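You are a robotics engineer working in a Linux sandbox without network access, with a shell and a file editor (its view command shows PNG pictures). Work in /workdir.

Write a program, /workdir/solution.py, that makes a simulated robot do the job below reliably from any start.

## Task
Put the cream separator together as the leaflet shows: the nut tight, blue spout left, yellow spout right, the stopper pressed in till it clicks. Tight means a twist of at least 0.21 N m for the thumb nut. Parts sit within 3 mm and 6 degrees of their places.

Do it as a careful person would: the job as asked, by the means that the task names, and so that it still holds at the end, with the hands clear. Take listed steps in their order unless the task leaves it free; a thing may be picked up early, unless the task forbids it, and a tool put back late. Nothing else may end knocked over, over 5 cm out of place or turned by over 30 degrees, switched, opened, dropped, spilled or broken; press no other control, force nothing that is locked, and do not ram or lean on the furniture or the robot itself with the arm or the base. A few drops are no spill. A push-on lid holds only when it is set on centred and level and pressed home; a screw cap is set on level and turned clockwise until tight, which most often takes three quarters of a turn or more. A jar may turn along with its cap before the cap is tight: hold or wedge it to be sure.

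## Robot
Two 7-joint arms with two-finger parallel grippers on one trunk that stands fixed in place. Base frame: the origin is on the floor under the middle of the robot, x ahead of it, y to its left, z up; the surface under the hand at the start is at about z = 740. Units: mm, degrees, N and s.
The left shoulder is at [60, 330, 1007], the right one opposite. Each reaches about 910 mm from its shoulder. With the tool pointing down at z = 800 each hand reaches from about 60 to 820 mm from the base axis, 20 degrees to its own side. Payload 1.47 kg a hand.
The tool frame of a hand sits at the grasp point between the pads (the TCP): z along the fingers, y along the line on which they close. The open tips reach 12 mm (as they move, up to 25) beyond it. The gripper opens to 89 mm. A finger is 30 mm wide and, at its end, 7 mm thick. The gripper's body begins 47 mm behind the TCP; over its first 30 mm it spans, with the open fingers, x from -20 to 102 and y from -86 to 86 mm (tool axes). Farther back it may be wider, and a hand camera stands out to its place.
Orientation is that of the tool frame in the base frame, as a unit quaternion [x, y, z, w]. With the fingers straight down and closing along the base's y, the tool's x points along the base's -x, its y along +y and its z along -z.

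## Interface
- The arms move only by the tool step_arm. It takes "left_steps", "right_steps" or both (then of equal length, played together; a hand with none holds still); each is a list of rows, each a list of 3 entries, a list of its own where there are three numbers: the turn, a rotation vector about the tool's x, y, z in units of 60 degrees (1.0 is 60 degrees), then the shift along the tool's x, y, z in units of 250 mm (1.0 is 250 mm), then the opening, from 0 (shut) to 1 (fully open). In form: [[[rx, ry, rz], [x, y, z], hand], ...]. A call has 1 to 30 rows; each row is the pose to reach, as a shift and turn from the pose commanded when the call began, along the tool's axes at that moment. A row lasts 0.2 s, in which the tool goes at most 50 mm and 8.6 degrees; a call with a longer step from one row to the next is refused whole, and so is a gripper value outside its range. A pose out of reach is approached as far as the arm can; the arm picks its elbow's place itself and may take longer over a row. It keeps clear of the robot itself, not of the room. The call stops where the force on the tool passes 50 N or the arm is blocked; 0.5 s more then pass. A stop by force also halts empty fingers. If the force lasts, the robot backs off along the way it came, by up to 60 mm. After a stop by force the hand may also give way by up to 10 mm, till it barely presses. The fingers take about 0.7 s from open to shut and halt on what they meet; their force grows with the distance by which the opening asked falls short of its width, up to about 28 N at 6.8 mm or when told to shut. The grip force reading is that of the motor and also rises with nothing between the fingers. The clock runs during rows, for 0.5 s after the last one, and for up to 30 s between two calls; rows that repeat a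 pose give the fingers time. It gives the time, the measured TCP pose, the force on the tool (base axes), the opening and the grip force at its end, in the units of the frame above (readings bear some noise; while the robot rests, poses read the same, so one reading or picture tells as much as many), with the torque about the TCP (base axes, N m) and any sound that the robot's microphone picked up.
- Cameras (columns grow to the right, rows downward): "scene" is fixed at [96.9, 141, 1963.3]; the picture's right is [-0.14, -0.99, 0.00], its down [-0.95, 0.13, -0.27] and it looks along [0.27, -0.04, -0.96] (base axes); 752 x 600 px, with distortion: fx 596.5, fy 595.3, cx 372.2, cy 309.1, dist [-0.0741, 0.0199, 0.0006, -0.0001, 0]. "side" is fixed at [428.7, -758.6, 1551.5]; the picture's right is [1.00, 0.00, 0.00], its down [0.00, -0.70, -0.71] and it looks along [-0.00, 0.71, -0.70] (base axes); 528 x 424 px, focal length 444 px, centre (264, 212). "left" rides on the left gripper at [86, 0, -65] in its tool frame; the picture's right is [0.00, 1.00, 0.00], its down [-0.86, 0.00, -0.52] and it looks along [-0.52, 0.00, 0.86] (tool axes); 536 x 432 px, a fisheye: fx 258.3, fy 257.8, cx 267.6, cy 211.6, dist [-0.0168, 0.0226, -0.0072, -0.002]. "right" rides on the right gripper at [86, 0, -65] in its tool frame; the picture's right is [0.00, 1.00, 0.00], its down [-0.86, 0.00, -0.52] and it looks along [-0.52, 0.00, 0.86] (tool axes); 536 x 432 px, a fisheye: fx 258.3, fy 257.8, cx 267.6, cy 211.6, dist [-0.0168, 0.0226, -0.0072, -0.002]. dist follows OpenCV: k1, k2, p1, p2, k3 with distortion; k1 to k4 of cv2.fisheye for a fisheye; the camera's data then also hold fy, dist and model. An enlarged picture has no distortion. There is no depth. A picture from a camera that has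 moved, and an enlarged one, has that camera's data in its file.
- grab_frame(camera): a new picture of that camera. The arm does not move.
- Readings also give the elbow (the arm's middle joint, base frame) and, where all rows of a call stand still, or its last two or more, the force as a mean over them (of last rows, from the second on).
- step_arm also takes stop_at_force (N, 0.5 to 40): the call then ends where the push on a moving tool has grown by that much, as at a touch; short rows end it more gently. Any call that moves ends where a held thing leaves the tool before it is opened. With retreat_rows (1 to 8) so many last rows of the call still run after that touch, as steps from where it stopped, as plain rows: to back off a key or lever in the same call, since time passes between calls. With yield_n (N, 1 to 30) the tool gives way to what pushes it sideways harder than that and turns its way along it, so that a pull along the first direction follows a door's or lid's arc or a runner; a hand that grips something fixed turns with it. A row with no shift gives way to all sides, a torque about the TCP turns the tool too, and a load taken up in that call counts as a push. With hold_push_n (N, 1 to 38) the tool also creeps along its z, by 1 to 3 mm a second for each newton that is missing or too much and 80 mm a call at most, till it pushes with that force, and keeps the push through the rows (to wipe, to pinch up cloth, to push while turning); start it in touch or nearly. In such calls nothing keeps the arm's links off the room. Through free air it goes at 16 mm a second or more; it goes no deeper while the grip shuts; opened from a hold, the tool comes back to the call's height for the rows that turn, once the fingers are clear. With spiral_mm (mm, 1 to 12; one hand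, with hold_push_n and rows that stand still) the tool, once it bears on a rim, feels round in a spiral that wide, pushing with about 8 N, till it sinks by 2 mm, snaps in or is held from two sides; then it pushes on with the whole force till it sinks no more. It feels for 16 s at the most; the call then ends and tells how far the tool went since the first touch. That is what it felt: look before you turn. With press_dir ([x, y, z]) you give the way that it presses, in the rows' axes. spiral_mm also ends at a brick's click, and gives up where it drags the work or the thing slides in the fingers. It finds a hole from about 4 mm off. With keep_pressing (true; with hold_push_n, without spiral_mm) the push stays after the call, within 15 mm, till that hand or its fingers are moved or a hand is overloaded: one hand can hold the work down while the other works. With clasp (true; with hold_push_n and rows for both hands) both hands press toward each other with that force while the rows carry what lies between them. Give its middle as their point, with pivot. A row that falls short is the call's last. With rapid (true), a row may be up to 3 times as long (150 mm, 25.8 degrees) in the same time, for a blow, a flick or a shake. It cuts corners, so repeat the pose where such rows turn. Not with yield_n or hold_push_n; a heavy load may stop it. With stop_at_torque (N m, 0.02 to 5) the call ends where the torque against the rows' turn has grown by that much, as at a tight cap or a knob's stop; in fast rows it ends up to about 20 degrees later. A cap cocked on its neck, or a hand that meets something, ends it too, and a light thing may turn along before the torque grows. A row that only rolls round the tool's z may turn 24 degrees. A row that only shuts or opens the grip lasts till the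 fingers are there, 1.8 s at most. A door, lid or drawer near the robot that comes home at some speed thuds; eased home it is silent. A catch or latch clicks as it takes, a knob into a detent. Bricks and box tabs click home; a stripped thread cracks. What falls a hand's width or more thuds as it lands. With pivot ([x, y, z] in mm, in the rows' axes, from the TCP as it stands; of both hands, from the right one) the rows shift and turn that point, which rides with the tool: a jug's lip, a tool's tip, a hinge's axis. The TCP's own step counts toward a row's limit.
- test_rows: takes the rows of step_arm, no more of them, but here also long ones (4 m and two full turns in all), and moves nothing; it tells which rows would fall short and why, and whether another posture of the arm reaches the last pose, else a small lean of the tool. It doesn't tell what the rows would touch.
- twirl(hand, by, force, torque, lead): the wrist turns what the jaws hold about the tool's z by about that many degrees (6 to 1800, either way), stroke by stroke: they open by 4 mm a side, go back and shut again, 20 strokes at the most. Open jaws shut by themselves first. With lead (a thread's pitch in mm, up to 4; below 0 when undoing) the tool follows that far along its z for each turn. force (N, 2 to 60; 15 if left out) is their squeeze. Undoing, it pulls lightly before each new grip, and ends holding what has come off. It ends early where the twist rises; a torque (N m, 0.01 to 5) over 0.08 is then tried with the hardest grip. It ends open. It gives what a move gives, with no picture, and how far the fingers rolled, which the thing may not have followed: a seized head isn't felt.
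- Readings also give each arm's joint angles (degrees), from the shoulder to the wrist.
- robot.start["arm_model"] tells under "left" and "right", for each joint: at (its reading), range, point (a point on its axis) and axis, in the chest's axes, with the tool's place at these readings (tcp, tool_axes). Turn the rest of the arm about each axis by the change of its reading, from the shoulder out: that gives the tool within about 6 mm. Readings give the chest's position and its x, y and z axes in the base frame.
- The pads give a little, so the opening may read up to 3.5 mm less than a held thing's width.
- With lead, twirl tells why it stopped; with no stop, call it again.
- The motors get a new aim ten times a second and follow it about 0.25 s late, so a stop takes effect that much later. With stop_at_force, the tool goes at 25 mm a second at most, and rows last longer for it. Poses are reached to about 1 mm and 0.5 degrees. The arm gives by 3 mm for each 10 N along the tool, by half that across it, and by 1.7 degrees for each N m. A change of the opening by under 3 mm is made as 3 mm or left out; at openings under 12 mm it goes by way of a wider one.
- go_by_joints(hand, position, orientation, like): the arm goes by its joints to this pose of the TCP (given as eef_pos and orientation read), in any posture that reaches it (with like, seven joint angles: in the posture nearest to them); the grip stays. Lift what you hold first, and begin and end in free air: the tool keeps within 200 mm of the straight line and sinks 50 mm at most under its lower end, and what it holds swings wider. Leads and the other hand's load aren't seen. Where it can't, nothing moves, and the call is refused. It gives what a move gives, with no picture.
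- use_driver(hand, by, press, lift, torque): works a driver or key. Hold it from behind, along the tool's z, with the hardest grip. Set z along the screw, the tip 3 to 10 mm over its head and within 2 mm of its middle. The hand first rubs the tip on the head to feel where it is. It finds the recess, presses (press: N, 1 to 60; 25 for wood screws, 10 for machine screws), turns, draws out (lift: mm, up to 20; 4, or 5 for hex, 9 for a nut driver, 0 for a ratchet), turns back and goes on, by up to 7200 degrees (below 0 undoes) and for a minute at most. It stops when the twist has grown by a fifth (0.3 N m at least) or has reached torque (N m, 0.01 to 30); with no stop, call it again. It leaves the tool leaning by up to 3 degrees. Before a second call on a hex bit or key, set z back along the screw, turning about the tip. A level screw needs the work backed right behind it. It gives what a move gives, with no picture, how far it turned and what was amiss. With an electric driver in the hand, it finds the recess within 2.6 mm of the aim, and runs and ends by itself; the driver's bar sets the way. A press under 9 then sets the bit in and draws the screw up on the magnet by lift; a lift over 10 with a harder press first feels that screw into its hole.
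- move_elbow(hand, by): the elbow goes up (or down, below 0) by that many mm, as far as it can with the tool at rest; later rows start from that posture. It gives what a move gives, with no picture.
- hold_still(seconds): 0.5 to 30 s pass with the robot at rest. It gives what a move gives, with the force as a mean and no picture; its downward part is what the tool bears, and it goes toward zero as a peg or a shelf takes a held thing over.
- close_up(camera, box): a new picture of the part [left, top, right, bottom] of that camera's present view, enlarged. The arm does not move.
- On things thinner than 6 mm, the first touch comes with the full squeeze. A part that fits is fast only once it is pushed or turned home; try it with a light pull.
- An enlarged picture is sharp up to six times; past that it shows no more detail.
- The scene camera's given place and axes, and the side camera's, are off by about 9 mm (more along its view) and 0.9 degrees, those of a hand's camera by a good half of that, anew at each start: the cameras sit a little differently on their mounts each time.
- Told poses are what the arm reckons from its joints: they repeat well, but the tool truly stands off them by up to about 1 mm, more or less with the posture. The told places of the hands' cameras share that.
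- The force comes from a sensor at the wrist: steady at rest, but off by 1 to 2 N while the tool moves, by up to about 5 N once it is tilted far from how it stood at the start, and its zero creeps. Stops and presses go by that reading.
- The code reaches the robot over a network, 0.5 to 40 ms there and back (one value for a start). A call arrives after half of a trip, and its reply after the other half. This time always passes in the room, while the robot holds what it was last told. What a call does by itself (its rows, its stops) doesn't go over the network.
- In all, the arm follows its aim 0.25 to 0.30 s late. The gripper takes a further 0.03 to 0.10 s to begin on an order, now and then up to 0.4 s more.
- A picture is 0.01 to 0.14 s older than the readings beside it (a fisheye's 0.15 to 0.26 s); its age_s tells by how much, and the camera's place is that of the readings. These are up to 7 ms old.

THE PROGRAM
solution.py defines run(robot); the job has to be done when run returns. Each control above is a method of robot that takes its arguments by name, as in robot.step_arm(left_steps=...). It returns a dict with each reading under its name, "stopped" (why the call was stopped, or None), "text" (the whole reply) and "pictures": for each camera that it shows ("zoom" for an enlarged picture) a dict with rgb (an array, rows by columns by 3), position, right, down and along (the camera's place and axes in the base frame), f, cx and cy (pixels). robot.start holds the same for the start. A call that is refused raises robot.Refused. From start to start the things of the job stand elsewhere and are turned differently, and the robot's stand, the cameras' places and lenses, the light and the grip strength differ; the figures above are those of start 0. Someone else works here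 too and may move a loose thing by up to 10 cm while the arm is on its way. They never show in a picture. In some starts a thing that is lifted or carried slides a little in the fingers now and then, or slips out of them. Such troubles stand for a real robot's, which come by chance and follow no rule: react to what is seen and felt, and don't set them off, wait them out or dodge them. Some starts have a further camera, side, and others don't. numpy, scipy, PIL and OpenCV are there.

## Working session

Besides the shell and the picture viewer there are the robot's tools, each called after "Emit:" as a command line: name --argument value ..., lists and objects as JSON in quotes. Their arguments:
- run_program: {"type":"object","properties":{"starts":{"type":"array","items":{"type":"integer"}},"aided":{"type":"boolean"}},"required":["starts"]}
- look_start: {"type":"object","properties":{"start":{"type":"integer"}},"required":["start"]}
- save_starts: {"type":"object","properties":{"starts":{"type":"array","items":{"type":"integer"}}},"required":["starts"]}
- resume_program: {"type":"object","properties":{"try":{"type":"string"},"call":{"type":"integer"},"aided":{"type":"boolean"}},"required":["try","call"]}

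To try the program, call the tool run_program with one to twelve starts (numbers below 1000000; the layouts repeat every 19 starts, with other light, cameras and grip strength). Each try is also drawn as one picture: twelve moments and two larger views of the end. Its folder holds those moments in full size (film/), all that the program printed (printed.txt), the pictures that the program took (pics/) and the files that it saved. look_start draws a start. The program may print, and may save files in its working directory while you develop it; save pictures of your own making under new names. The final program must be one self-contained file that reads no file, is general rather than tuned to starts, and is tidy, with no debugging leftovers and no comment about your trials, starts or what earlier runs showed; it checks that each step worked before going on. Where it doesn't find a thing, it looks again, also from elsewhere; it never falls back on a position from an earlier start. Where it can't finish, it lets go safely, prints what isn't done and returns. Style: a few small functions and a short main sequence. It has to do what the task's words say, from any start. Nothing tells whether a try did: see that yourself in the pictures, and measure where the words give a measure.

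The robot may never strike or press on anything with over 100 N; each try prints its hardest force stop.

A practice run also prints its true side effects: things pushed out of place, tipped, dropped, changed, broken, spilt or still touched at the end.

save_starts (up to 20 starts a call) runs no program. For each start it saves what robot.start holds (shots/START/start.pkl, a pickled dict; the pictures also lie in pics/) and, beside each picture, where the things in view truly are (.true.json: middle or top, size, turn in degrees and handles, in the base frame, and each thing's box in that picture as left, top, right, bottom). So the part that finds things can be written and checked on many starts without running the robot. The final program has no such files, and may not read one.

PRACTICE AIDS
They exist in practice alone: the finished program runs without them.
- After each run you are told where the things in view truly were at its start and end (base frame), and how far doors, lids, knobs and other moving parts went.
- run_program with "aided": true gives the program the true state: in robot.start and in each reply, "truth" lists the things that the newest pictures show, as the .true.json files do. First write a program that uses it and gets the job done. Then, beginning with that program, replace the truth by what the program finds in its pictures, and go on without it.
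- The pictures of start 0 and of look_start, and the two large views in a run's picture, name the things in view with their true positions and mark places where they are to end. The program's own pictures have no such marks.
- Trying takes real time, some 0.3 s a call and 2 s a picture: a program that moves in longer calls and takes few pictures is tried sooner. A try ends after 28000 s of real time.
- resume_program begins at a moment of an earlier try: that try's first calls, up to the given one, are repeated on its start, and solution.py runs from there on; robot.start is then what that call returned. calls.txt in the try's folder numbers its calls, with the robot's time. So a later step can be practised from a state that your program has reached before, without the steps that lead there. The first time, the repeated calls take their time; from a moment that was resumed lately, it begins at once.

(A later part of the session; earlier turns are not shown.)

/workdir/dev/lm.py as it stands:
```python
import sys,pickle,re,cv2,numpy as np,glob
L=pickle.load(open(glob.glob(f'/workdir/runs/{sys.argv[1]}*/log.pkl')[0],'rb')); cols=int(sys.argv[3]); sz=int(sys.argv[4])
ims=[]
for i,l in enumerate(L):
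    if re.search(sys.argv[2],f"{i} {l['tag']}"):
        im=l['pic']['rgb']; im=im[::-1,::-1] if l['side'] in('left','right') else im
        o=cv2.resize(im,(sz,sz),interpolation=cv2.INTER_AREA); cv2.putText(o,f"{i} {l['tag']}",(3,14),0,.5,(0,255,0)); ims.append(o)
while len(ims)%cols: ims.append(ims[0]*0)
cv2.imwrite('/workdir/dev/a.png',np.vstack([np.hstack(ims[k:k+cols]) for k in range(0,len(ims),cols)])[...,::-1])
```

View /workdir/start0/pics/000_scene.png

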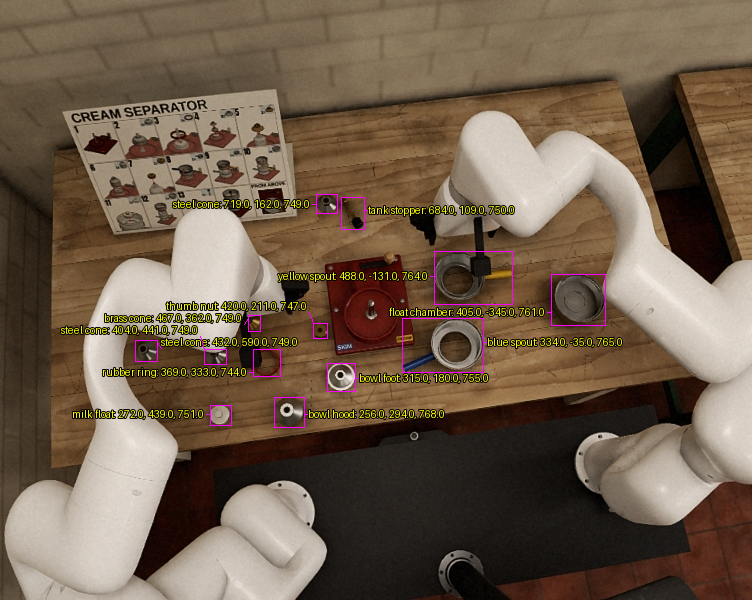

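View /workdir/dev/m0.png

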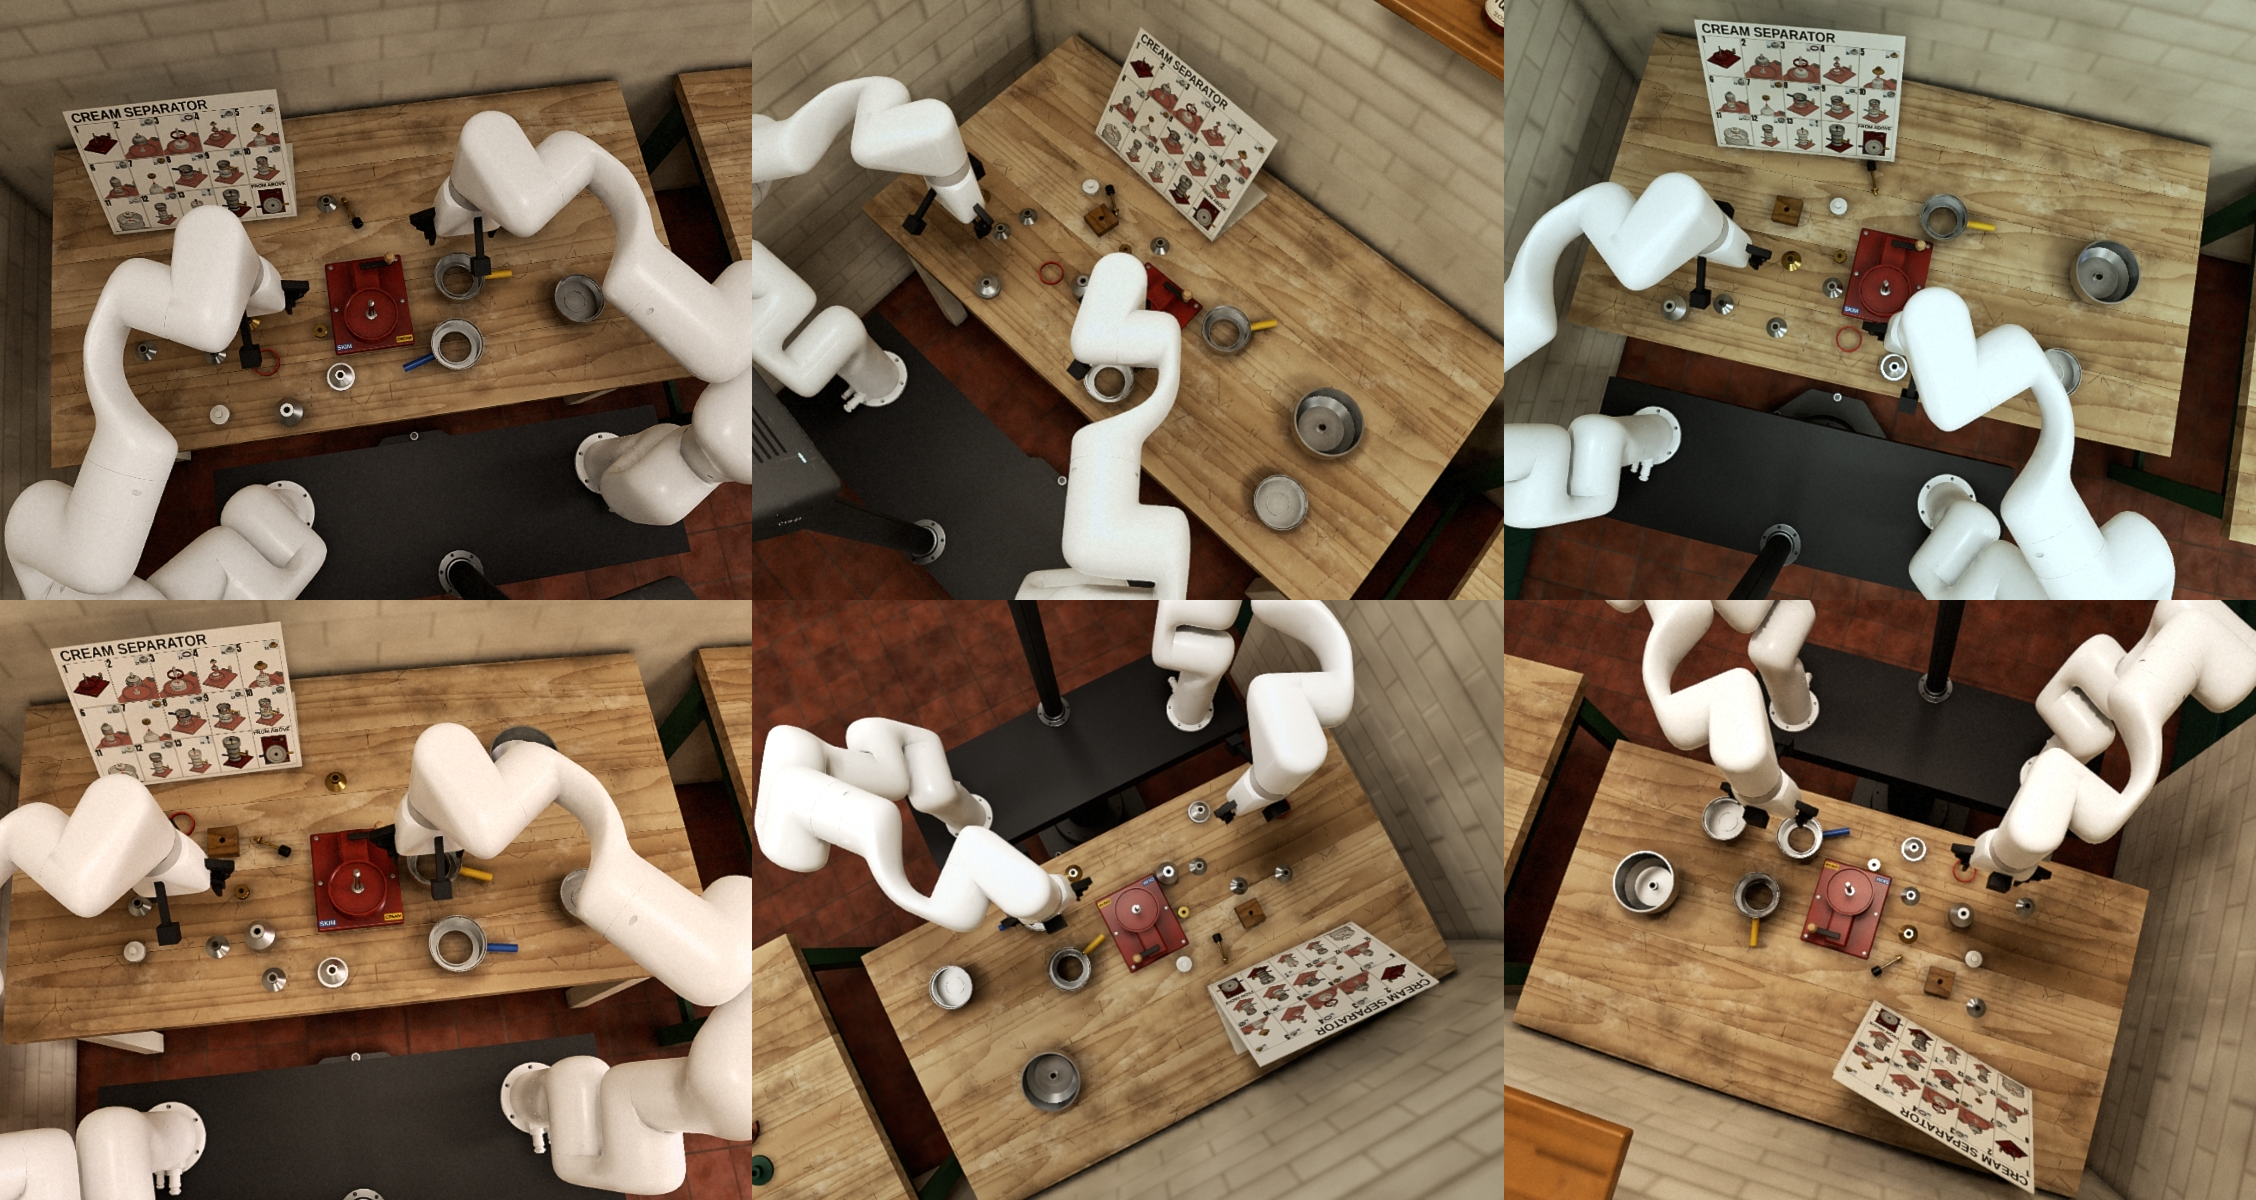

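```bash
cd /workdir && python dev/lm.py 005 '^(0|1|2|3|8|9|1[0-9]|2[0-9]|3[0-8]) ' 7 270 && python - <<'E'
import pickle,glob,json
for s in range(19):
    T={}
    for f in glob.glob(f'shots/{s}/pics/*.true.json'):
        d=json.load(open(f))
        d=d if isinstance(d,list) else d.get('things',d)
        for t in d: T[(t['name'],tuple(t['centre']))]=t
    print(s,len(T),' '.join(f"{k[0].split()[-1][:4] if k[0].split()[-1] not in('spout','cone') else k[0][:3]}({k[1][0]:.0f},{k[1][1]:.0f})" for k in sorted(T)))
print(t)
E
```

```text
0 15 blu(334,-35) foot(315,180) hood(256,294) bra(467,362) cham(405,-345) floa(272,439) tank(651,-259) ring(369,333) ste(404,441) ste(432,590) ste(719,162) stop(684,109) bloc(570,360) nut(420,211) yel(488,-131)
1 14 blu(406,-21) foot(374,311) hood(517,144) bra(528,502) cham(436,-478) floa(727,321) tank(622,-450) ring(497,230) ste(497,397) ste(568,379) ste(722,92) stop(734,255) nut(654,141) yel(674,-180)
2 15 blu(333,-322) foot(323,-156) hood(343,350) bra(510,125) cham(385,-502) floa(657,48) tank(622,-565) ring(363,-44) ste(353,120) ste(379,252) ste(469,18) stop(741,-15) bloc(620,160) nut(541,18) yel(675,-225)
3 15 blu(348,-257) foot(330,13) hood(413,144) bra(739,-29) cham(423,-493) floa(411,392) tank(718,-415) ring(673,299) ste(330,127) ste(406,232) ste(507,384) stop(603,113) bloc(620,210) nut(511,178) yel(513,-235)
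4 15 blu(368,-297) foot(324,217) hood(432,64) bra(320,-150) cham(443,-553) floa(659,-3) tank(758,-425) ring(409,416) ste(451,149) ste(545,221) ste(570,343) stop(668,101) bloc(620,210) nut(540,57) yel(526,-236)
5 15 blu(371,-175) foot(331,64) hood(456,216) bra(533,109) cham(393,-392) floa(546,273) tank(597,-514) ring(345,197) ste(388,363) ste(443,89) ste(654,311) stop(617,82) bloc(620,210) nut(396,-17) yel(580,-251)
6 15 blu(324,-148) foot(525,201) hood(489,448) bra(632,362) cham(303,-364) floa(337,441) tank(534,-416) ring(256,435) ste(274,44) ste(336,284) ste(603,79) stop(634,139) bloc(624,210) nut(445,214) yel(524,-116)
7 15 blu(356,-263) foot(444,229) hood(339,271) bra(335,11) cham(409,-528) floa(503,409) tank(623,-503) ring(330,-83) ste(348,375) ste(353,120) ste(749,-58) stop(673,130) bloc(620,210) nut(587,107) yel(664,-206)
8 15 blu(392,-294) foot(316,-132) hood(461,287) bra(360,117) cham(339,-477) floa(492,368) tank(543,-535) ring(357,-43) ste(327,381) ste(481,71) ste(639,93) stop(628,246) bloc(552,238) nut(558,129) yel(657,-321)
9 14 blu(425,-49) foot(542,165) hood(497,376) bra(644,201) cham(412,-458) floa(465,453) tank(592,-428) ring(405,365) ste(430,534) ste(446,264) ste(750,59) stop(706,232) nut(631,380) yel(655,-121)
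10 14 blu(359,-220) foot(636,164) hood(376,461) bra(546,375) cham(371,-476) floa(503,140) tank(558,-437) ring(368,26) ste(372,361) ste(427,138) ste(429,264) stop(599,78) nut(504,301) yel(607,-132)
11 15 blu(492,-303) foot(477,21) hood(575,304) bra(795,-109) cham(478,-500) floa(735,379) tank(665,-549) ring(491,174) ste(433,338) ste(488,-128) ste(763,143) stop(627,110) bloc(627,110) nut(653,223) yel(680,-375)
12 14 blu(303,-250) foot(287,63) hood(269,428) bra(530,85) cham(337,-453) floa(299,193) tank(691,-375) ring(365,403) ste(311,-34) ste(376,271) ste(538,305) stop(653,205) nut(458,121) yel(483,-294)
13 15 blu(319,-69) foot(265,281) hood(326,393) bra(273,128) cham(455,-273) floa(529,265) tank(675,-353) ring(330,597) ste(390,287) ste(472,550) ste(638,209) stop(558,414) bloc(492,417) nut(415,374) yel(675,10)
14 14 blu(311,-39) foot(300,231) hood(302,454) bra(507,170) cham(302,-222) floa(475,518) tank(486,-353) ring(411,256) ste(323,116) ste(397,373) ste(563,411) stop(627,296) nut(507,289) yel(576,-87)
15 16 blu(306,-317) foot(280,7) hood(371,182) bra(634,-75) cham(397,-556) floa(496,329) tank(666,-500) ring(325,-158) leaf(806,213) ste(289,193) ste(378,368) ste(385,35) stop(584,31) bloc(570,160) nut(439,197) yel(574,-226)
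16 15 blu(344,-179) foot(278,387) hood(412,186) bra(477,297) cham(316,-376) floa(339,505) tank(510,-399) ring(296,222) ste(383,339) ste(588,430) ste(628,159) stop(642,295) bloc(570,310) nut(539,156) yel(592,-143)
17 15 blu(353,-211) foot(374,244) hood(498,472) bra(410,361) cham(420,-447) floa(470,134) tank(671,-407) ring(374,131) ste(467,221) ste(470,-159) ste(626,334) stop(720,180) bloc(620,260) nut(643,59) yel(617,-158)
18 14 blu(429,-240) foot(428,88) hood(552,474) bra(517,361) cham(412,-422) floa(514,222) tank(594,-455) ring(403,223) ste(452,444) ste(695,396) ste(711,67) stop(717,178) nut(555,145) yel(715,-217)
{'name': 'tank stopper', 'centre': [717.0, 178.0, 750.0], 'size': [22.0, 22.0, 83.0], 'yaw': 79.0, 'tilt': 88, 'foot_top_z': [736.0, 764.0], 'box': [210, 253, 228, 280]}
```

View /workdir/dev/a.png

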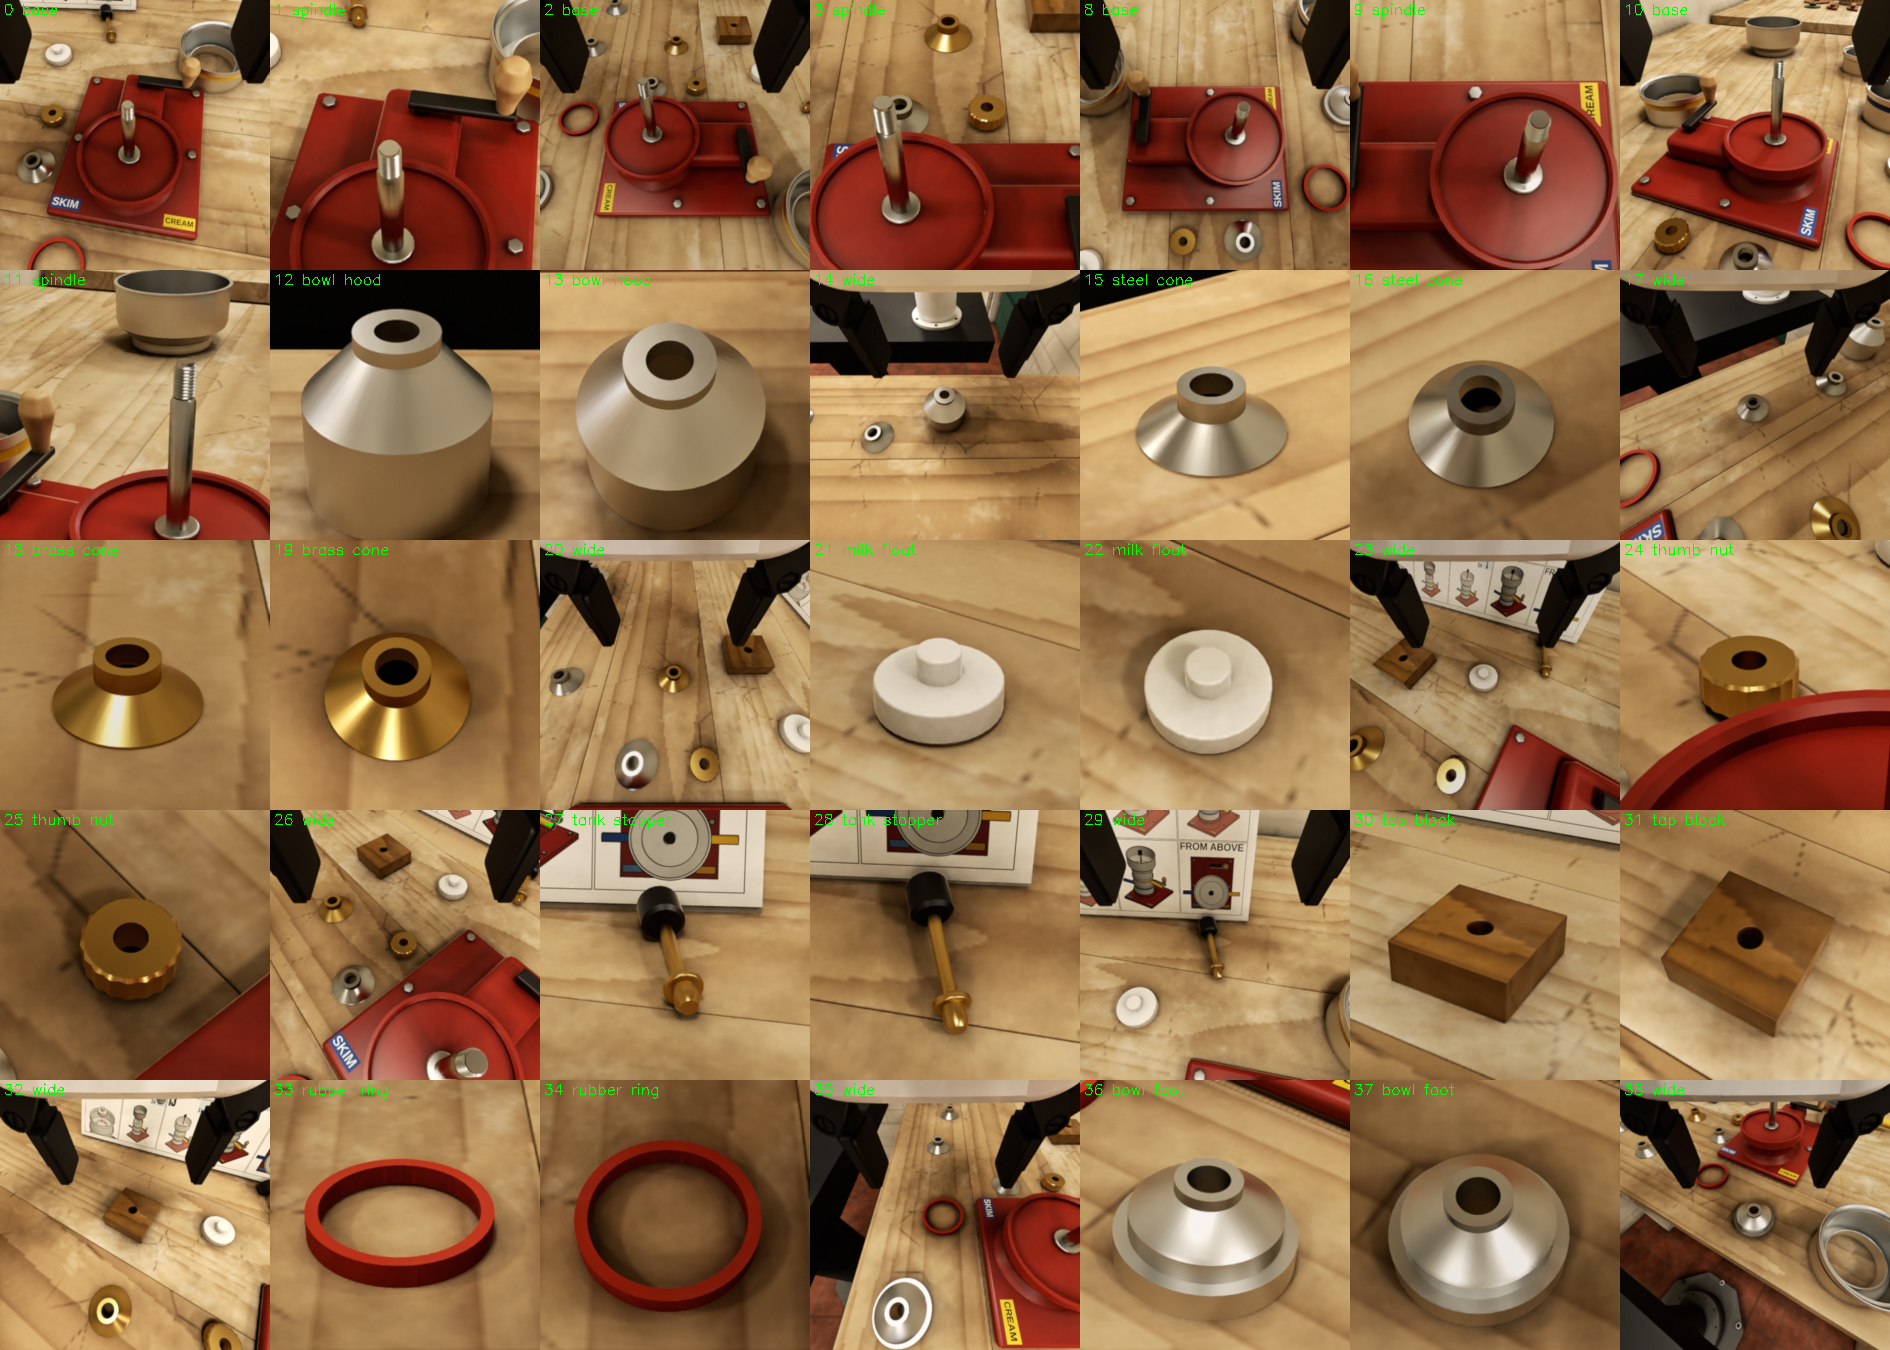

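```bash
mkdir -p /workdir/src && cd /workdir
cat > src/10_geom.py <<'E'
"""Puts the cream separator together with two arms and their hand cameras.

Lengths are in mm, angles in degrees and poses are 4 x 4 matrices. A part's own
frame lies in the middle of its underside, with z along its axis.
"""
from dataclasses import dataclass
from itertools import combinations, product

import cv2
import numpy as np
from scipy.optimize import least_squares
from scipy.spatial import cKDTree
from scipy.spatial.transform import Rotation

TABLE = 740.0
HIGH = 1070.0  # a hand at this height clears everything on the table


class Trouble(Exception):
    """A step did not go as planned."""


# ---------------------------------------------------------------- geometry

def shift(x=0.0, y=0.0, z=0.0):
    pose = np.eye(4)
    pose[:3, 3] = x, y, z
    return pose


def turn(x=0.0, y=0.0, z=0.0):
    return motion([0, 0, 0, x, y, z])


def motion(values):
    """The poses for rows of (shift, rotation vector)."""
    values = np.array(values, float)
    poses = np.tile(np.eye(4), values.shape[:-1] + (1, 1))
    poses[..., :3, :3] = Rotation.from_rotvec(values[..., 3:], degrees=True).as_matrix()
    poses[..., :3, 3] = values[..., :3]
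    return poses


def between(start, end):
    """The (shift, rotation vector) from one pose to another, in the axes of the first."""
    step = np.linalg.inv(start) @ end
    return np.r_[step[:3, 3], Rotation.from_matrix(step[:3, :3]).as_rotvec(degrees=True)]


def moved(pose, points):
    return np.asarray(points, float) @ pose[:3, :3].T + pose[:3, 3]


def downward(yaw, tilt=0.0):
    """Fingers down, the camera on the side `yaw`; a positive tilt raises the camera."""
    return turn(z=yaw) @ turn(y=-tilt) @ turn(x=180)


def heading(vector):
    return np.degrees(np.arctan2(vector[1], vector[0]))


def wrap(angle):
    return (angle + 180) % 360 - 180


def lean(pose):
    return np.degrees(np.arccos(np.clip(pose[2, 2], -1, 1)))


def apart(a, b):
    """The level distance between two poses."""
    return np.linalg.norm(a[:2, 3] - b[:2, 3])


E
cat > src/50_arm.py <<'E'
# -------------------------------------------------------------------- arms

def finger_length(width):
    """How far the finger tips reach beyond the TCP at this opening."""
    return np.sqrt(55.0 ** 2 - (width / 2 - 8.9) ** 2) - 30.0


class Arm:
    def __init__(self, robot, side):
        self.robot, self.side = robot, side
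        self.sign = 1 if side == "left" else -1
        self.shoulder = np.array([60.0, 330.0 * self.sign, 1007.0])
        self.read(robot.hold_still(seconds=0.5))
        self.opening = self.width
        self.lens = robot.grab_frame(camera=side)["pictures"][side]
        self.mount = np.linalg.inv(self.pose) @ camera_pose(self.lens)
        self.mount_error = np.eye(4)

    def read(self, reply):
        self.pose = shift(*reply[self.side + "_eef_pos"])
        self.pose[:3, :3] = Rotation.from_quat(reply[self.side + "_orientation"]).as_matrix()
        self.width = reply[self.side + "_width"]
        self.joints = reply[self.side + "_joint angles"]
        return reply

    def twist(self, pose):
        """About how far the last joint is from its middle at this pose."""
        return wrap(heading(pose[:3, 1]) + 90 - heading(pose[:3, 3] - self.shoulder))

    def play(self, poses, **options):
        steps = [between(self.pose, pose) for pose in poses]
        rows = [[(s[3:] / 60).tolist(), (s[:3] / 250).tolist(), min(1.0, self.opening / 89)]
                for s in steps]
        return self.read(self.robot.step_arm(**{self.side + "_steps": rows}, **options))

    def path(self, goal, stride):
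        """Poses on a straight line to the goal, turning the way that the wrist allows."""
        wrist = self.sign * self.joints[6]
        twists = wrist + wrap(self.twist(self.pose) - wrist), self.twist(goal)
        ends = self.pose, goal
        yaws = [t + heading(p[:3, 3] - self.shoulder) for t, p in zip(twists, ends)]
        leans = [turn(z=-y) @ shift(*-p[:3, 3]) @ p for y, p in zip(yaws, ends)]
        tip, spin = between(*leans)[3:], yaws[1] - yaws[0]
        way = goal[:3, 3] - self.pose[:3, 3]
        count = 1 + int(max(np.linalg.norm(way) / stride, np.linalg.norm([*tip, spin]) / 7.5))
        return [shift(*self.pose[:3, 3] + s * way) @ turn(z=yaws[0] + s * spin) @ leans[0]
                @ turn(*s * tip) for s in np.arange(1, count + 1) / count]

    def move(self, goal, stride=40.0):
        """Goes through free air to a pose."""
        for _ in range(6):
            poses = self.path(goal, stride)
            stopped = self.play(poses[:22])["stopped"]
            if stopped:
                raise Trouble(stopped)
            if np.abs(between(self.pose, goal)).max() < 2:
                return
        raise Trouble(f"the {self.side} arm fell short of a pose")

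    def rise(self, height, stride=25.0):
        if self.pose[2, 3] < height - 3:
            self.move(shift(z=height - self.pose[2, 3]) @ self.pose, stride)

    def jaws(self, opening):
        self.opening = opening
        self.play([self.pose])

    def park(self):
        goal = shift(370, 380 * self.sign, HIGH + 30) @ downward(0)
        if apart(self.pose, goal) > 10:
            self.move(goal)

    def over(self, x, y, height, yaw):
        """The pose that puts the camera over a point, with a free view straight down."""
        hand = downward(yaw, 16)
        return shift(*(x, y, TABLE + height) - (hand @ self.mount)[:3, 3]) @ hand

    def snap(self, point, radius):
        """An enlarged picture of the surroundings of a point."""
        self.read(self.robot.hold_still(seconds=0.5))
        ray = moved(np.linalg.inv(self.pose @ self.mount @ self.mount_error), point)
        aside, size = np.hypot(*ray[:2]) + 1e-6, np.array(self.lens["rgb"].shape[1::-1])
        middle = ray[:2] / aside * np.arctan2(aside, ray[2]) * self.lens["f"]
        half = int(np.clip(self.lens["f"] * np.arctan(radius / np.linalg.norm(ray)), 45, 200))
        u, v = np.clip(middle + (self.lens["cx"], self.lens["cy"]), half, size - 1 - half)
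        box = [int(u) - half, int(v) - half, int(u) + half, int(v) + half]
        return Picture(self.robot.close_up(camera=self.side, box=box)["pictures"]["zoom"], self)


E
cat > src/hook.py <<'E'

# ---- dev hook
import pickle as _pk, time as _time, sys as _sys
_LOG=[]
class _Spy:
    def __init__(s,r): s._r=r; s.start=r.start; s.Refused=r.Refused; s.last=r.start; s.n=0; s.truth=None
    def __getattr__(s,k):
        f=getattr(s._r,k)
        def g(**kw):
            s.n+=1
            r=f(**kw)
            if 'left_eef_pos' in r: s.last=r
            if k=='close_up':
                p=dict(r['pictures']['zoom']); p['rgb']=cv2.imencode('.webp',p['rgb'][...,::-1],[cv2.IMWRITE_WEBP_QUALITY,101])[1]
                fr=_sys._getframe(2); s.truth=r.get('truth')
                _LOG.append(dict(tag=fr.f_code.co_name,call=s.n,side=kw['camera'],pic=p,truth=r.get('truth'),rd={a:b for a,b in s.last.items() if a.startswith(kw['camera'])}))
            return r
        return g
_run=run
def run(robot):
    global SPY
    SPY=_Spy(robot); t=_time.time()
    try: _run(SPY)
    finally:
        _pk.dump(_LOG,open('log.pkl','wb')); print('real',round(_time.time()-t),'cpu',round(_time.process_time()),'calls',SPY.n,'pics',len(_LOG))
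E
cat > dev/e1.py <<'E'
def camera_pose(d):
    p=shift(*d['position']); p[:3,:3]=np.array([d['right'],d['down'],d['along']]).T; return p
class Picture:
    def __init__(s,d,arm): s.d=d
def run(robot):
    arms=[Arm(robot,s) for s in('left','right')]
    for a in arms: a.park()
    best=(0,None)
    for a in arms:
        for x,y,yaw in((360,450,90),(620,450,0),(620,130,0),(360,130,-90)):
            a.move(a.over(x,y*a.sign,410,yaw*a.sign)); d=a.snap([x,y*a.sign,TABLE],250).d
            print(a.side,a.pose[:3,3],a.joints,round(a.twist(a.pose)))
            c=d['rgb'].astype(float); m=((c[...,0]>2.2*c[...,1])&(c[...,0]>50)).astype(np.uint8)
            v,u=np.nonzero(cv2.erode(m,np.ones((7,7))))
            ray=np.c_[(u-d['cx'])/d['f'],(v-d['cy'])/d['f'],u*0+1]@camera_pose(d)[:3,:3].T
            P=d['position']+ray*((770-d['position'][2])/ray[:,2:]); P=P[P[:,0]>290]
            if len(P)>best[0]: best=(len(P),np.median(P,0))
        a.park()
    x,y=best[1][:2]-(36,0); print('base',x,y)
    for a in arms:
        az=heading(np.array([x,y,0])-a.shoulder)
        for t in(-100,0,100):
            try: a.move(a.over(x,y,280,az+t*a.sign))
            except Trouble as e: print(e)
            a.snap([x,y,TABLE],175)
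            print(a.side,a.pose[:3,3],a.joints,round(a.twist(a.pose)))
        a.park(); print(a.joints)
    print(robot.test_rows(left_steps=[[[0,0,0],[1,0,0],1],[[0,0,0],[2,0,0],1]]))
    print(robot.test_rows(left_steps=[[[0,0,0],[.3,0,0],1]]))
E
cat src/10_geom.py src/50_arm.py dev/e1.py src/hook.py > solution.py; python -c "import solution"; df -h /workdir | tail -1; du -sh runs
```

```text
/dev/vda        252G  2.0G   80G   3% /
385M	runs
```

Emit:
run_program --starts '[21,30]' --aided true

```text
start 21: the program ran to its end; ended at 90 s after 57 calls; force stops 0; side effects: none; picture: runs/013_start21/film.png
truly, at the start (base frame, mm): bowl foot middle [323.0, -156.0, 755.0], turned 61.0 degrees; rubber ring middle [363.0, -44.0, 744.0], turned -146.0 degrees; steel cone middle [353.0, 120.0, 749.0], turned -47.0 degrees; steel cone middle [379.0, 252.0, 749.0], turned 75.0 degrees; steel cone middle [469.0, 18.0, 749.0], turned -43.0 degrees; brass cone middle [510.0, 125.0, 749.0], turned -126.0 degrees; bowl hood middle [343.0, 350.0, 768.0], turned -161.0 degrees; blue spout middle [333.0, -322.0, 765.0], turned -91.0 degrees; yellow spout middle [675.0, -225.0, 764.0], turned -86.0 degrees; float chamber middle [385.0, -502.0, 761.0], turned -69.0 degrees; milk float middle [657.0, 48.0, 751.0], turned 136.0 degrees; milk tank middle [622.0, -566.0, 777.0], turned 163.0 degrees; thumb nut middle [541.0, 17.0, 747.0], turned -43.0 degrees; tank stopper middle [741.0, -15.0, 750.0], turned -83.0 degrees
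truly, at the end (base frame, mm): bowl foot middle [323.0, -156.0, 755.0], turned 61.0 degrees; rubber ring middle [363.0, -44.0, 744.0], turned -146.0 degrees; steel cone middle [353.0, 120.0, 749.0], turned -47.0 degrees; steel cone middle [379.0, 252.0, 749.0], turned 75.0 degrees; steel cone middle [469.0, 18.0, 749.0], turned -43.0 degrees; brass cone middle [510.0, 125.0, 749.0], turned -126.0 degrees; bowl hood middle [343.0, 350.0, 768.0], turned -161.0 degrees; blue spout middle [333.0, -322.0, 765.0], turned -91.0 degrees; yellow spout middle [675.0, -225.0, 764.0], turned -86.0 degrees; float chamber middle [385.0, -502.0, 761.0], turned -69.0 degrees; milk float middle [657.0, 48.0, 751.0], turned 136.0 degrees; milk tank middle [622.0, -566.0, 777.0], turned 163.0 degrees; thumb nut middle [541.0, 17.0, 747.0], turned -43.0 degrees; tank stopper middle [741.0, -15.0, 750.0], turned -83.0 degrees
], 'size': [141.0, 141.0, 75.0], 'yaw': 163.0, 'tilt': 0, 'foot_top_z': [740.0, 815.0]}, {'name': 'thumb nut', 'centre': [541.0, 17.0, 747.0], 'size': [30.0, 30.0, 15.0], 'yaw': -43.0, 'tilt': 0, 'foot_top_z': [740.0, 755.0]}, {'name': 'tank stopper', 'centre': [741.0, -15.0, 750.0], 'size': [22.0, 22.0, 83.0], 'yaw': -83.0, 'tilt': 88, 'foot_top_z': [736.0, 764.0]}], 'pictures': {}}
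{'stopped': None, 'text': 'every row is in reach', 'every row is in reach': '', 'truth': [{'name': 'bowl foot', 'centre': [323.0, -156.0, 755.0], 'size': [58.0, 58.0, 30.0], 'yaw': 61.0, 'tilt': 0, 'foot_top_z': [740.0, 770.0]}, {'name': 'rubber ring', 'centre': [363.0, -44.0, 744.0], 'size': [58.0, 58.0, 8.0], 'yaw': -146.0, 'tilt': 0, 'foot_top_z': [740.0, 748.0]}, {'name': 'steel cone', 'centre': [353.0, 120.0, 749.0], 'size': [47.0, 47.0, 18.0], 'yaw': -47.0, 'tilt': 0, 'foot_top_z': [740.0, 757.0]}, {'name': 'steel cone', 'centre': [379.0, 252.0, 749.0], 'size': [47.0, 47.0, 18.0], 'yaw': 75.0, 'tilt': 0, 'foot_top_z': [740.0, 757.0]}, {'name': 'steel cone', 'centre': [469.0, 18.0, 749.0], 'size': [47.0, 47.0, 18.0], 'yaw': -43.0, 'tilt': 0, 'foot_top_z': [740.0, 757.0]}, {'name': 'brass cone', 'centre': [510.0, 125.0, 749.0], 'size': [47.0, 47.0, 18.0], 'yaw': -126.0, 'tilt': 0, 'foot_top_z': [740.0, 757.0]}, {'name': 'bowl hood', 'centre': [343.0, 350.0, 768.0], 'size': [58.0, 58.0, 56.0], 'yaw': -161.0, 'tilt': 0, 'foot_top_z': [740.0, 796.0]}, {'name': 'blue spout', 'centre': [333.0, -322.0, 765.0], 'size': [173.0, 109.0, 51.0], 'yaw': -91.0, 'tilt': 0, 'foot_top_z': [740.0, 791.0]}, {'name': 'yellow spout', 'centre': [675.0, -225.0, 764.0], 'size': [173.0, 109.0, 48.0], 'yaw': -86.0, 'tilt': 0, 'foot_top_z': [740.0, 788.0]}, {'name': 'float chamber', 'centre': [385.0, -502.0, 761.0], 'size': [109.0, 109.0, 42.0], 'yaw': -69.0, 'tilt': 0, 'foot_top_z': [740.0, 782.0]}, {'name': 'milk float', 'centre': [657.0, 48.0, 751.0], 'size': [40.0, 40.0, 22.0], 'yaw': 136.0, 'tilt': 0, 'foot_top_z': [740.0, 762.0]}, {'name': 'milk tank', 'centre': [622.0, -566.0, 777.0], 'size': [141.0, 141.0, 75.0], 'yaw': 163.0, 'tilt': 0, 'foot_top_z': [740.0, 815.0]}, {'name': 'thumb nut',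 'centre': [541.0, 17.0, 747.0], 'size': [30.0, 30.0, 15.0], 'yaw': -43.0, 'tilt': 0, 'foot_top_z': [740.0, 755.0]}, {'name': 'tank stopper', 'centre': [741.0, -15.0, 750.0], 'size': [22.0, 22.0, 83.0], 'yaw': -83.0, 'tilt': 88, 'foot_top_z': [736.0, 764.0]}], 'pictures': {}}
real 62 cpu 2 calls 57 pics 14

start 30: the program ran to its end; ended at 89 s after 56 calls; force stops 0; side effects: none; picture: runs/013_start30/film.png
truly, at the start (base frame, mm): bowl foot middle [477.0, 21.0, 755.0], turned -137.0 degrees; rubber ring middle [491.0, 174.0, 744.0], turned -80.0 degrees; steel cone middle [433.0, 338.0, 749.0], turned 23.0 degrees; steel cone middle [488.0, -128.0, 749.0], turned -109.0 degrees; steel cone middle [763.0, 143.0, 749.0], turned 40.0 degrees; brass cone middle [795.0, -109.0, 749.0], turned 21.0 degrees; bowl hood middle [575.0, 304.0, 768.0], turned 6.0 degrees; blue spout middle [492.0, -303.0, 765.0], turned -113.0 degrees; yellow spout middle [680.0, -375.0, 764.0], turned -1.0 degrees; float chamber middle [478.0, -500.0, 761.0], turned 1.0 degrees; milk float middle [735.0, 379.0, 751.0], turned 86.0 degrees; milk tank middle [665.0, -549.0, 777.0], turned -98.0 degrees; thumb nut middle [653.0, 223.0, 747.0], turned -77.0 degrees; tank stopper middle [627.0, 110.0, 792.0], turned -123.0 degrees; tap block middle [627.0, 110.0, 751.0], turned -123.0 degrees
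truly, at the end (base frame, mm): bowl foot middle [477.0, 21.0, 755.0], turned -137.0 degrees; rubber ring middle [491.0, 174.0, 744.0], turned -80.0 degrees; steel cone middle [433.0, 338.0, 749.0], turned 23.0 degrees; steel cone middle [488.0, -128.0, 749.0], turned -109.0 degrees; steel cone middle [763.0, 143.0, 749.0], turned 40.0 degrees; brass cone middle [795.0, -109.0, 749.0], turned 21.0 degrees; bowl hood middle [575.0, 304.0, 768.0], turned 6.0 degrees; blue spout middle [492.0, -303.0, 765.0], turned -113.0 degrees; yellow spout middle [680.0, -375.0, 764.0], turned -1.0 degrees; float chamber middle [478.0, -500.0, 761.0], turned 1.0 degrees; milk float middle [735.0, 379.0, 751.0], turned 86.0 degrees; milk tank middle [665.0, -549.0, 777.0], turned -98.0 degrees; thumb nut middle [653.0, 223.0, 747.0], turned -77.0 degrees; tank stopper middle [627.0, 110.0, 792.0], turned -123.0 degrees
7.0], 'size': [141.0, 141.0, 75.0], 'yaw': -98.0, 'tilt': 0, 'foot_top_z': [740.0, 815.0]}, {'name': 'thumb nut', 'centre': [653.0, 223.0, 747.0], 'size': [30.0, 30.0, 15.0], 'yaw': -77.0, 'tilt': 0, 'foot_top_z': [740.0, 755.0]}, {'name': 'tank stopper', 'centre': [627.0, 110.0, 792.0], 'size': [22.0, 22.0, 83.0], 'yaw': -123.0, 'tilt': 0, 'foot_top_z': [751.0, 834.0]}], 'pictures': {}}
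{'stopped': None, 'text': 'every row is in reach', 'every row is in reach': '', 'truth': [{'name': 'bowl foot', 'centre': [477.0, 21.0, 755.0], 'size': [58.0, 58.0, 30.0], 'yaw': -137.0, 'tilt': 0, 'foot_top_z': [740.0, 770.0]}, {'name': 'rubber ring', 'centre': [491.0, 174.0, 744.0], 'size': [58.0, 58.0, 8.0], 'yaw': -80.0, 'tilt': 0, 'foot_top_z': [740.0, 748.0]}, {'name': 'steel cone', 'centre': [433.0, 338.0, 749.0], 'size': [47.0, 47.0, 18.0], 'yaw': 23.0, 'tilt': 0, 'foot_top_z': [740.0, 757.0]}, {'name': 'steel cone', 'centre': [488.0, -128.0, 749.0], 'size': [47.0, 47.0, 18.0], 'yaw': -109.0, 'tilt': 0, 'foot_top_z': [740.0, 757.0]}, {'name': 'steel cone', 'centre': [763.0, 143.0, 749.0], 'size': [47.0, 47.0, 18.0], 'yaw': 40.0, 'tilt': 0, 'foot_top_z': [740.0, 757.0]}, {'name': 'brass cone', 'centre': [795.0, -109.0, 749.0], 'size': [47.0, 47.0, 18.0], 'yaw': 21.0, 'tilt': 0, 'foot_top_z': [740.0, 757.0]}, {'name': 'bowl hood', 'centre': [575.0, 304.0, 768.0], 'size': [58.0, 58.0, 56.0], 'yaw': 6.0, 'tilt': 0, 'foot_top_z': [740.0, 796.0]}, {'name': 'blue spout', 'centre': [492.0, -303.0, 765.0], 'size': [173.0, 109.0, 51.0], 'yaw': -113.0, 'tilt': 0, 'foot_top_z': [740.0, 791.0]}, {'name': 'yellow spout', 'centre': [680.0, -375.0, 764.0], 'size': [173.0, 109.0, 48.0], 'yaw': -1.0, 'tilt': 0, 'foot_top_z': [740.0, 788.0]}, {'name': 'float chamber', 'centre': [478.0, -500.0, 761.0], 'size': [109.0, 109.0, 42.0], 'yaw': 1.0, 'tilt': 0, 'foot_top_z': [740.0, 782.0]}, {'name': 'milk float', 'centre': [735.0, 379.0, 751.0], 'size': [40.0, 40.0, 22.0], 'yaw': 86.0, 'tilt': 0, 'foot_top_z': [740.0, 762.0]}, {'name': 'milk tank', 'centre': [665.0, -549.0, 777.0], 'size': [141.0, 141.0, 75.0], 'yaw': -98.0, 'tilt': 0, 'foot_top_z': [740.0, 815.0]}, {'name': 'thumb nut',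 'centre': [653.0, 223.0, 747.0], 'size': [30.0, 30.0, 15.0], 'yaw': -77.0, 'tilt': 0, 'foot_top_z': [740.0, 755.0]}, {'name': 'tank stopper', 'centre': [627.0, 110.0, 792.0], 'size': [22.0, 22.0, 83.0], 'yaw': -123.0, 'tilt': 0, 'foot_top_z': [751.0, 834.0]}], 'pictures': {}}
real 61 cpu 2 calls 56 pics 14
```

```bash
cd /workdir && ls runs src && cut -c1-420 runs/013_start21/printed.txt | head -19; cut -c1-120 runs/013_start30/printed.txt | sed -n 9,19p; ls -la --time-style=full-iso runs/013*/log.pkl
```

```text
runs:
002_start2
003_start10
004_start2
005_start2
006_start2
007_start2
008_start2
009_start2
010_start2
011_start2
012_start2
013_start21
013_start30

src:
10_geom.py
50_arm.py
hook.py
left [ 360.6  385.2 1063.6] [-21.6, -37.5, 17.2, 134.4, -5.9, 79.6, 83.4] 80
left [ 555.3  449.7 1063.2] [-6.6, -6.2, -8.2, 112.6, 3.9, 58.4, -16.6] -14
left [ 554.9  130.1 1063.5] [8.9, -1.3, 15.5, 107.1, -7.3, 59.5, 27.3] 22
left [ 360.   195.  1064.5] [23.0, -33.9, -7.2, 133.5, 11.8, 76.0, -75.6] -66
right [ 360.7 -384.3 1064.2] [-4.5, -35.4, 4.8, 133.8, -13.4, 81.3, 91.2] -80
right [ 553.7 -449.9 1064.7] [11.3, -7.2, -25.1, 112.9, 0.9, 58.3, -14.0] 13
right [ 553.5 -129.2 1063.9] [24.6, -1.3, 0.0, 107.1, -7.5, 59.7, 27.6] -22
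right [ 359.3 -196.  1063.2] [40.9, -36.9, -20.1, 134.3, 2.4, 74.4, -66.7] 66
base 471.70793333099004 -84.9041108695358
left [524.3 -48.6 933.1] [23.8, 32.2, 13.6, 79.4, 8.1, 74.7, -112.1] -106
left [427.  -38.4 933.9] [36.9, 1.6, 8.3, 126.1, 0.0, 36.4, 0.0] 0
left [ 433.2 -138.2  933.1] [55.5, 31.5, 2.2, 79.5, -16.7, 75.7, 117.1] 106
[39.4, -39.1, -31.6, 122.3, -19.5, 92.6, 13.4]
right [ 513.7 -135.3  933.9] [36.9, 12.0, -21.6, 108.2, 20.1, 69.1, -123.9] 107
right [ 414.7 -118.4  934.6] [33.6, -19.0, -2.8, 147.1, -1.5, 35.8, 1.0] 0
right [449.2 -23.5 934.2] [27.4, 12.0, 18.6, 108.0, -19.7, 68.9, 123.6] -108
[21.2, -34.6, -21.1, 123.7, -11.4, 89.0, 3.8]
{'stopped': None, 'text': 'left hand would fall short: row 2 (row 2: the arm is stretched; short by 185.0 mm and 0.0 degrees; no clear posture reaches the last pose from here)', 'left hand would fall short': 'row 2 (row 2: the arm is stretched; short by 185.0 mm and 0.0 degrees; no clear posture reaches the last pose from here)', 'truth': [{'name': 'bowl foot', 'centre': [323.0, -156.0, 755.0], 'size': [58.0, 58.0, 3
{'stopped': None, 'text': 'every row is in reach', 'every row is in reach': '', 'truth': [{'name': 'bowl foot', 'centre': [323.0, -156.0, 755.0], 'size': [58.0, 58.0, 30.0], 'yaw': 61.0, 'tilt': 0, 'foot_top_z': [740.0, 770.0]}, {'name': 'rubber ring', 'centre': [363.0, -44.0, 744.0], 'size': [58.0, 58.0, 8.0], 'yaw': -146.0, 'tilt': 0, 'foot_top_z': [740.0, 748.0]}, {'name': 'steel cone', 'centre': [353.0, 120.0, 74
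base 525.940372798877 -48.58983716960396
left [574.9  -5.3 933. ] [23.4, 35.5, 6.3, 73.4, 11.4, 77.3, -113.6] -106
left [476.   -8.  934.1] [40.7, 4.4, -1.7, 122.7, 0.5, 36.9, -0.3] 0
left [ 493.4 -105.7  935. ] [59.8, 35.6, -13.4, 73.8, -7.6, 76.7, 111.4] 106
[47.2, -42.8, -36.0, 122.3, -23.5, 94.3, 17.0]
right [568.5 -98.7 932.9] [32.2, 24.2, -16.5, 91.4, 22.0, 73.5, -122.2] 107
right [469.6 -82.1 934.8] [43.5, -6.2, -12.2, 134.6, -2.2, 35.4, 1.6] 0
right [502.7  13.  933.3] [54.7, 23.9, -13.6, 91.8, -10.0, 70.9, 114.4] -106
[46.6, -42.7, -35.4, 122.3, -23.0, 94.3, 17.4]
{'stopped': None, 'text': 'left hand would fall short: row 2 (row 2: the arm is stretched; short by 186.0 mm and 0.0 deg
{'stopped': None, 'text': 'every row is in reach', 'every row is in reach': '', 'truth': [{'name': 'bowl foot', 'centre'
-rw-r--r-- 1 agent agent 3738149 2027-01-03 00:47:20.537175046 +0000 runs/013_start21/log.pkl
-rw-r--r-- 1 agent agent 3598579 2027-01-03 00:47:19.738827327 +0000 runs/013_start30/log.pkl
```

```bash
cd /workdir && cat > dev/lm.py <<'E'
import sys,pickle,re,cv2,numpy as np,glob
L=pickle.load(open(glob.glob(f'/workdir/runs/{sys.argv[1]}/log.pkl')[0],'rb')); cols=int(sys.argv[3]); sz=int(sys.argv[4])
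ims=[]
for i,l in enumerate(L):
    if re.search(sys.argv[2],f"{i} {l['tag']}"):
        im=l['pic']['rgb']
        if im.ndim<3: im=cv2.imdecode(im,1)[...,::-1]
        im=im[::-1,::-1] if l['side'] in('left','right') else im
        o=cv2.resize(im,(sz,sz),interpolation=cv2.INTER_AREA); cv2.putText(o,f"{i} {l['tag']}",(3,14),0,.5,(0,255,0)); ims.append(o)
while len(ims)%cols: ims.append(ims[0]*0)
cv2.imwrite('/workdir/dev/a.png',np.vstack([np.hstack(ims[k:k+cols]) for k in range(0,len(ims),cols)])[...,::-1])
E
python dev/lm.py 013_start21 . 5 380
```

```text
(no output)
```

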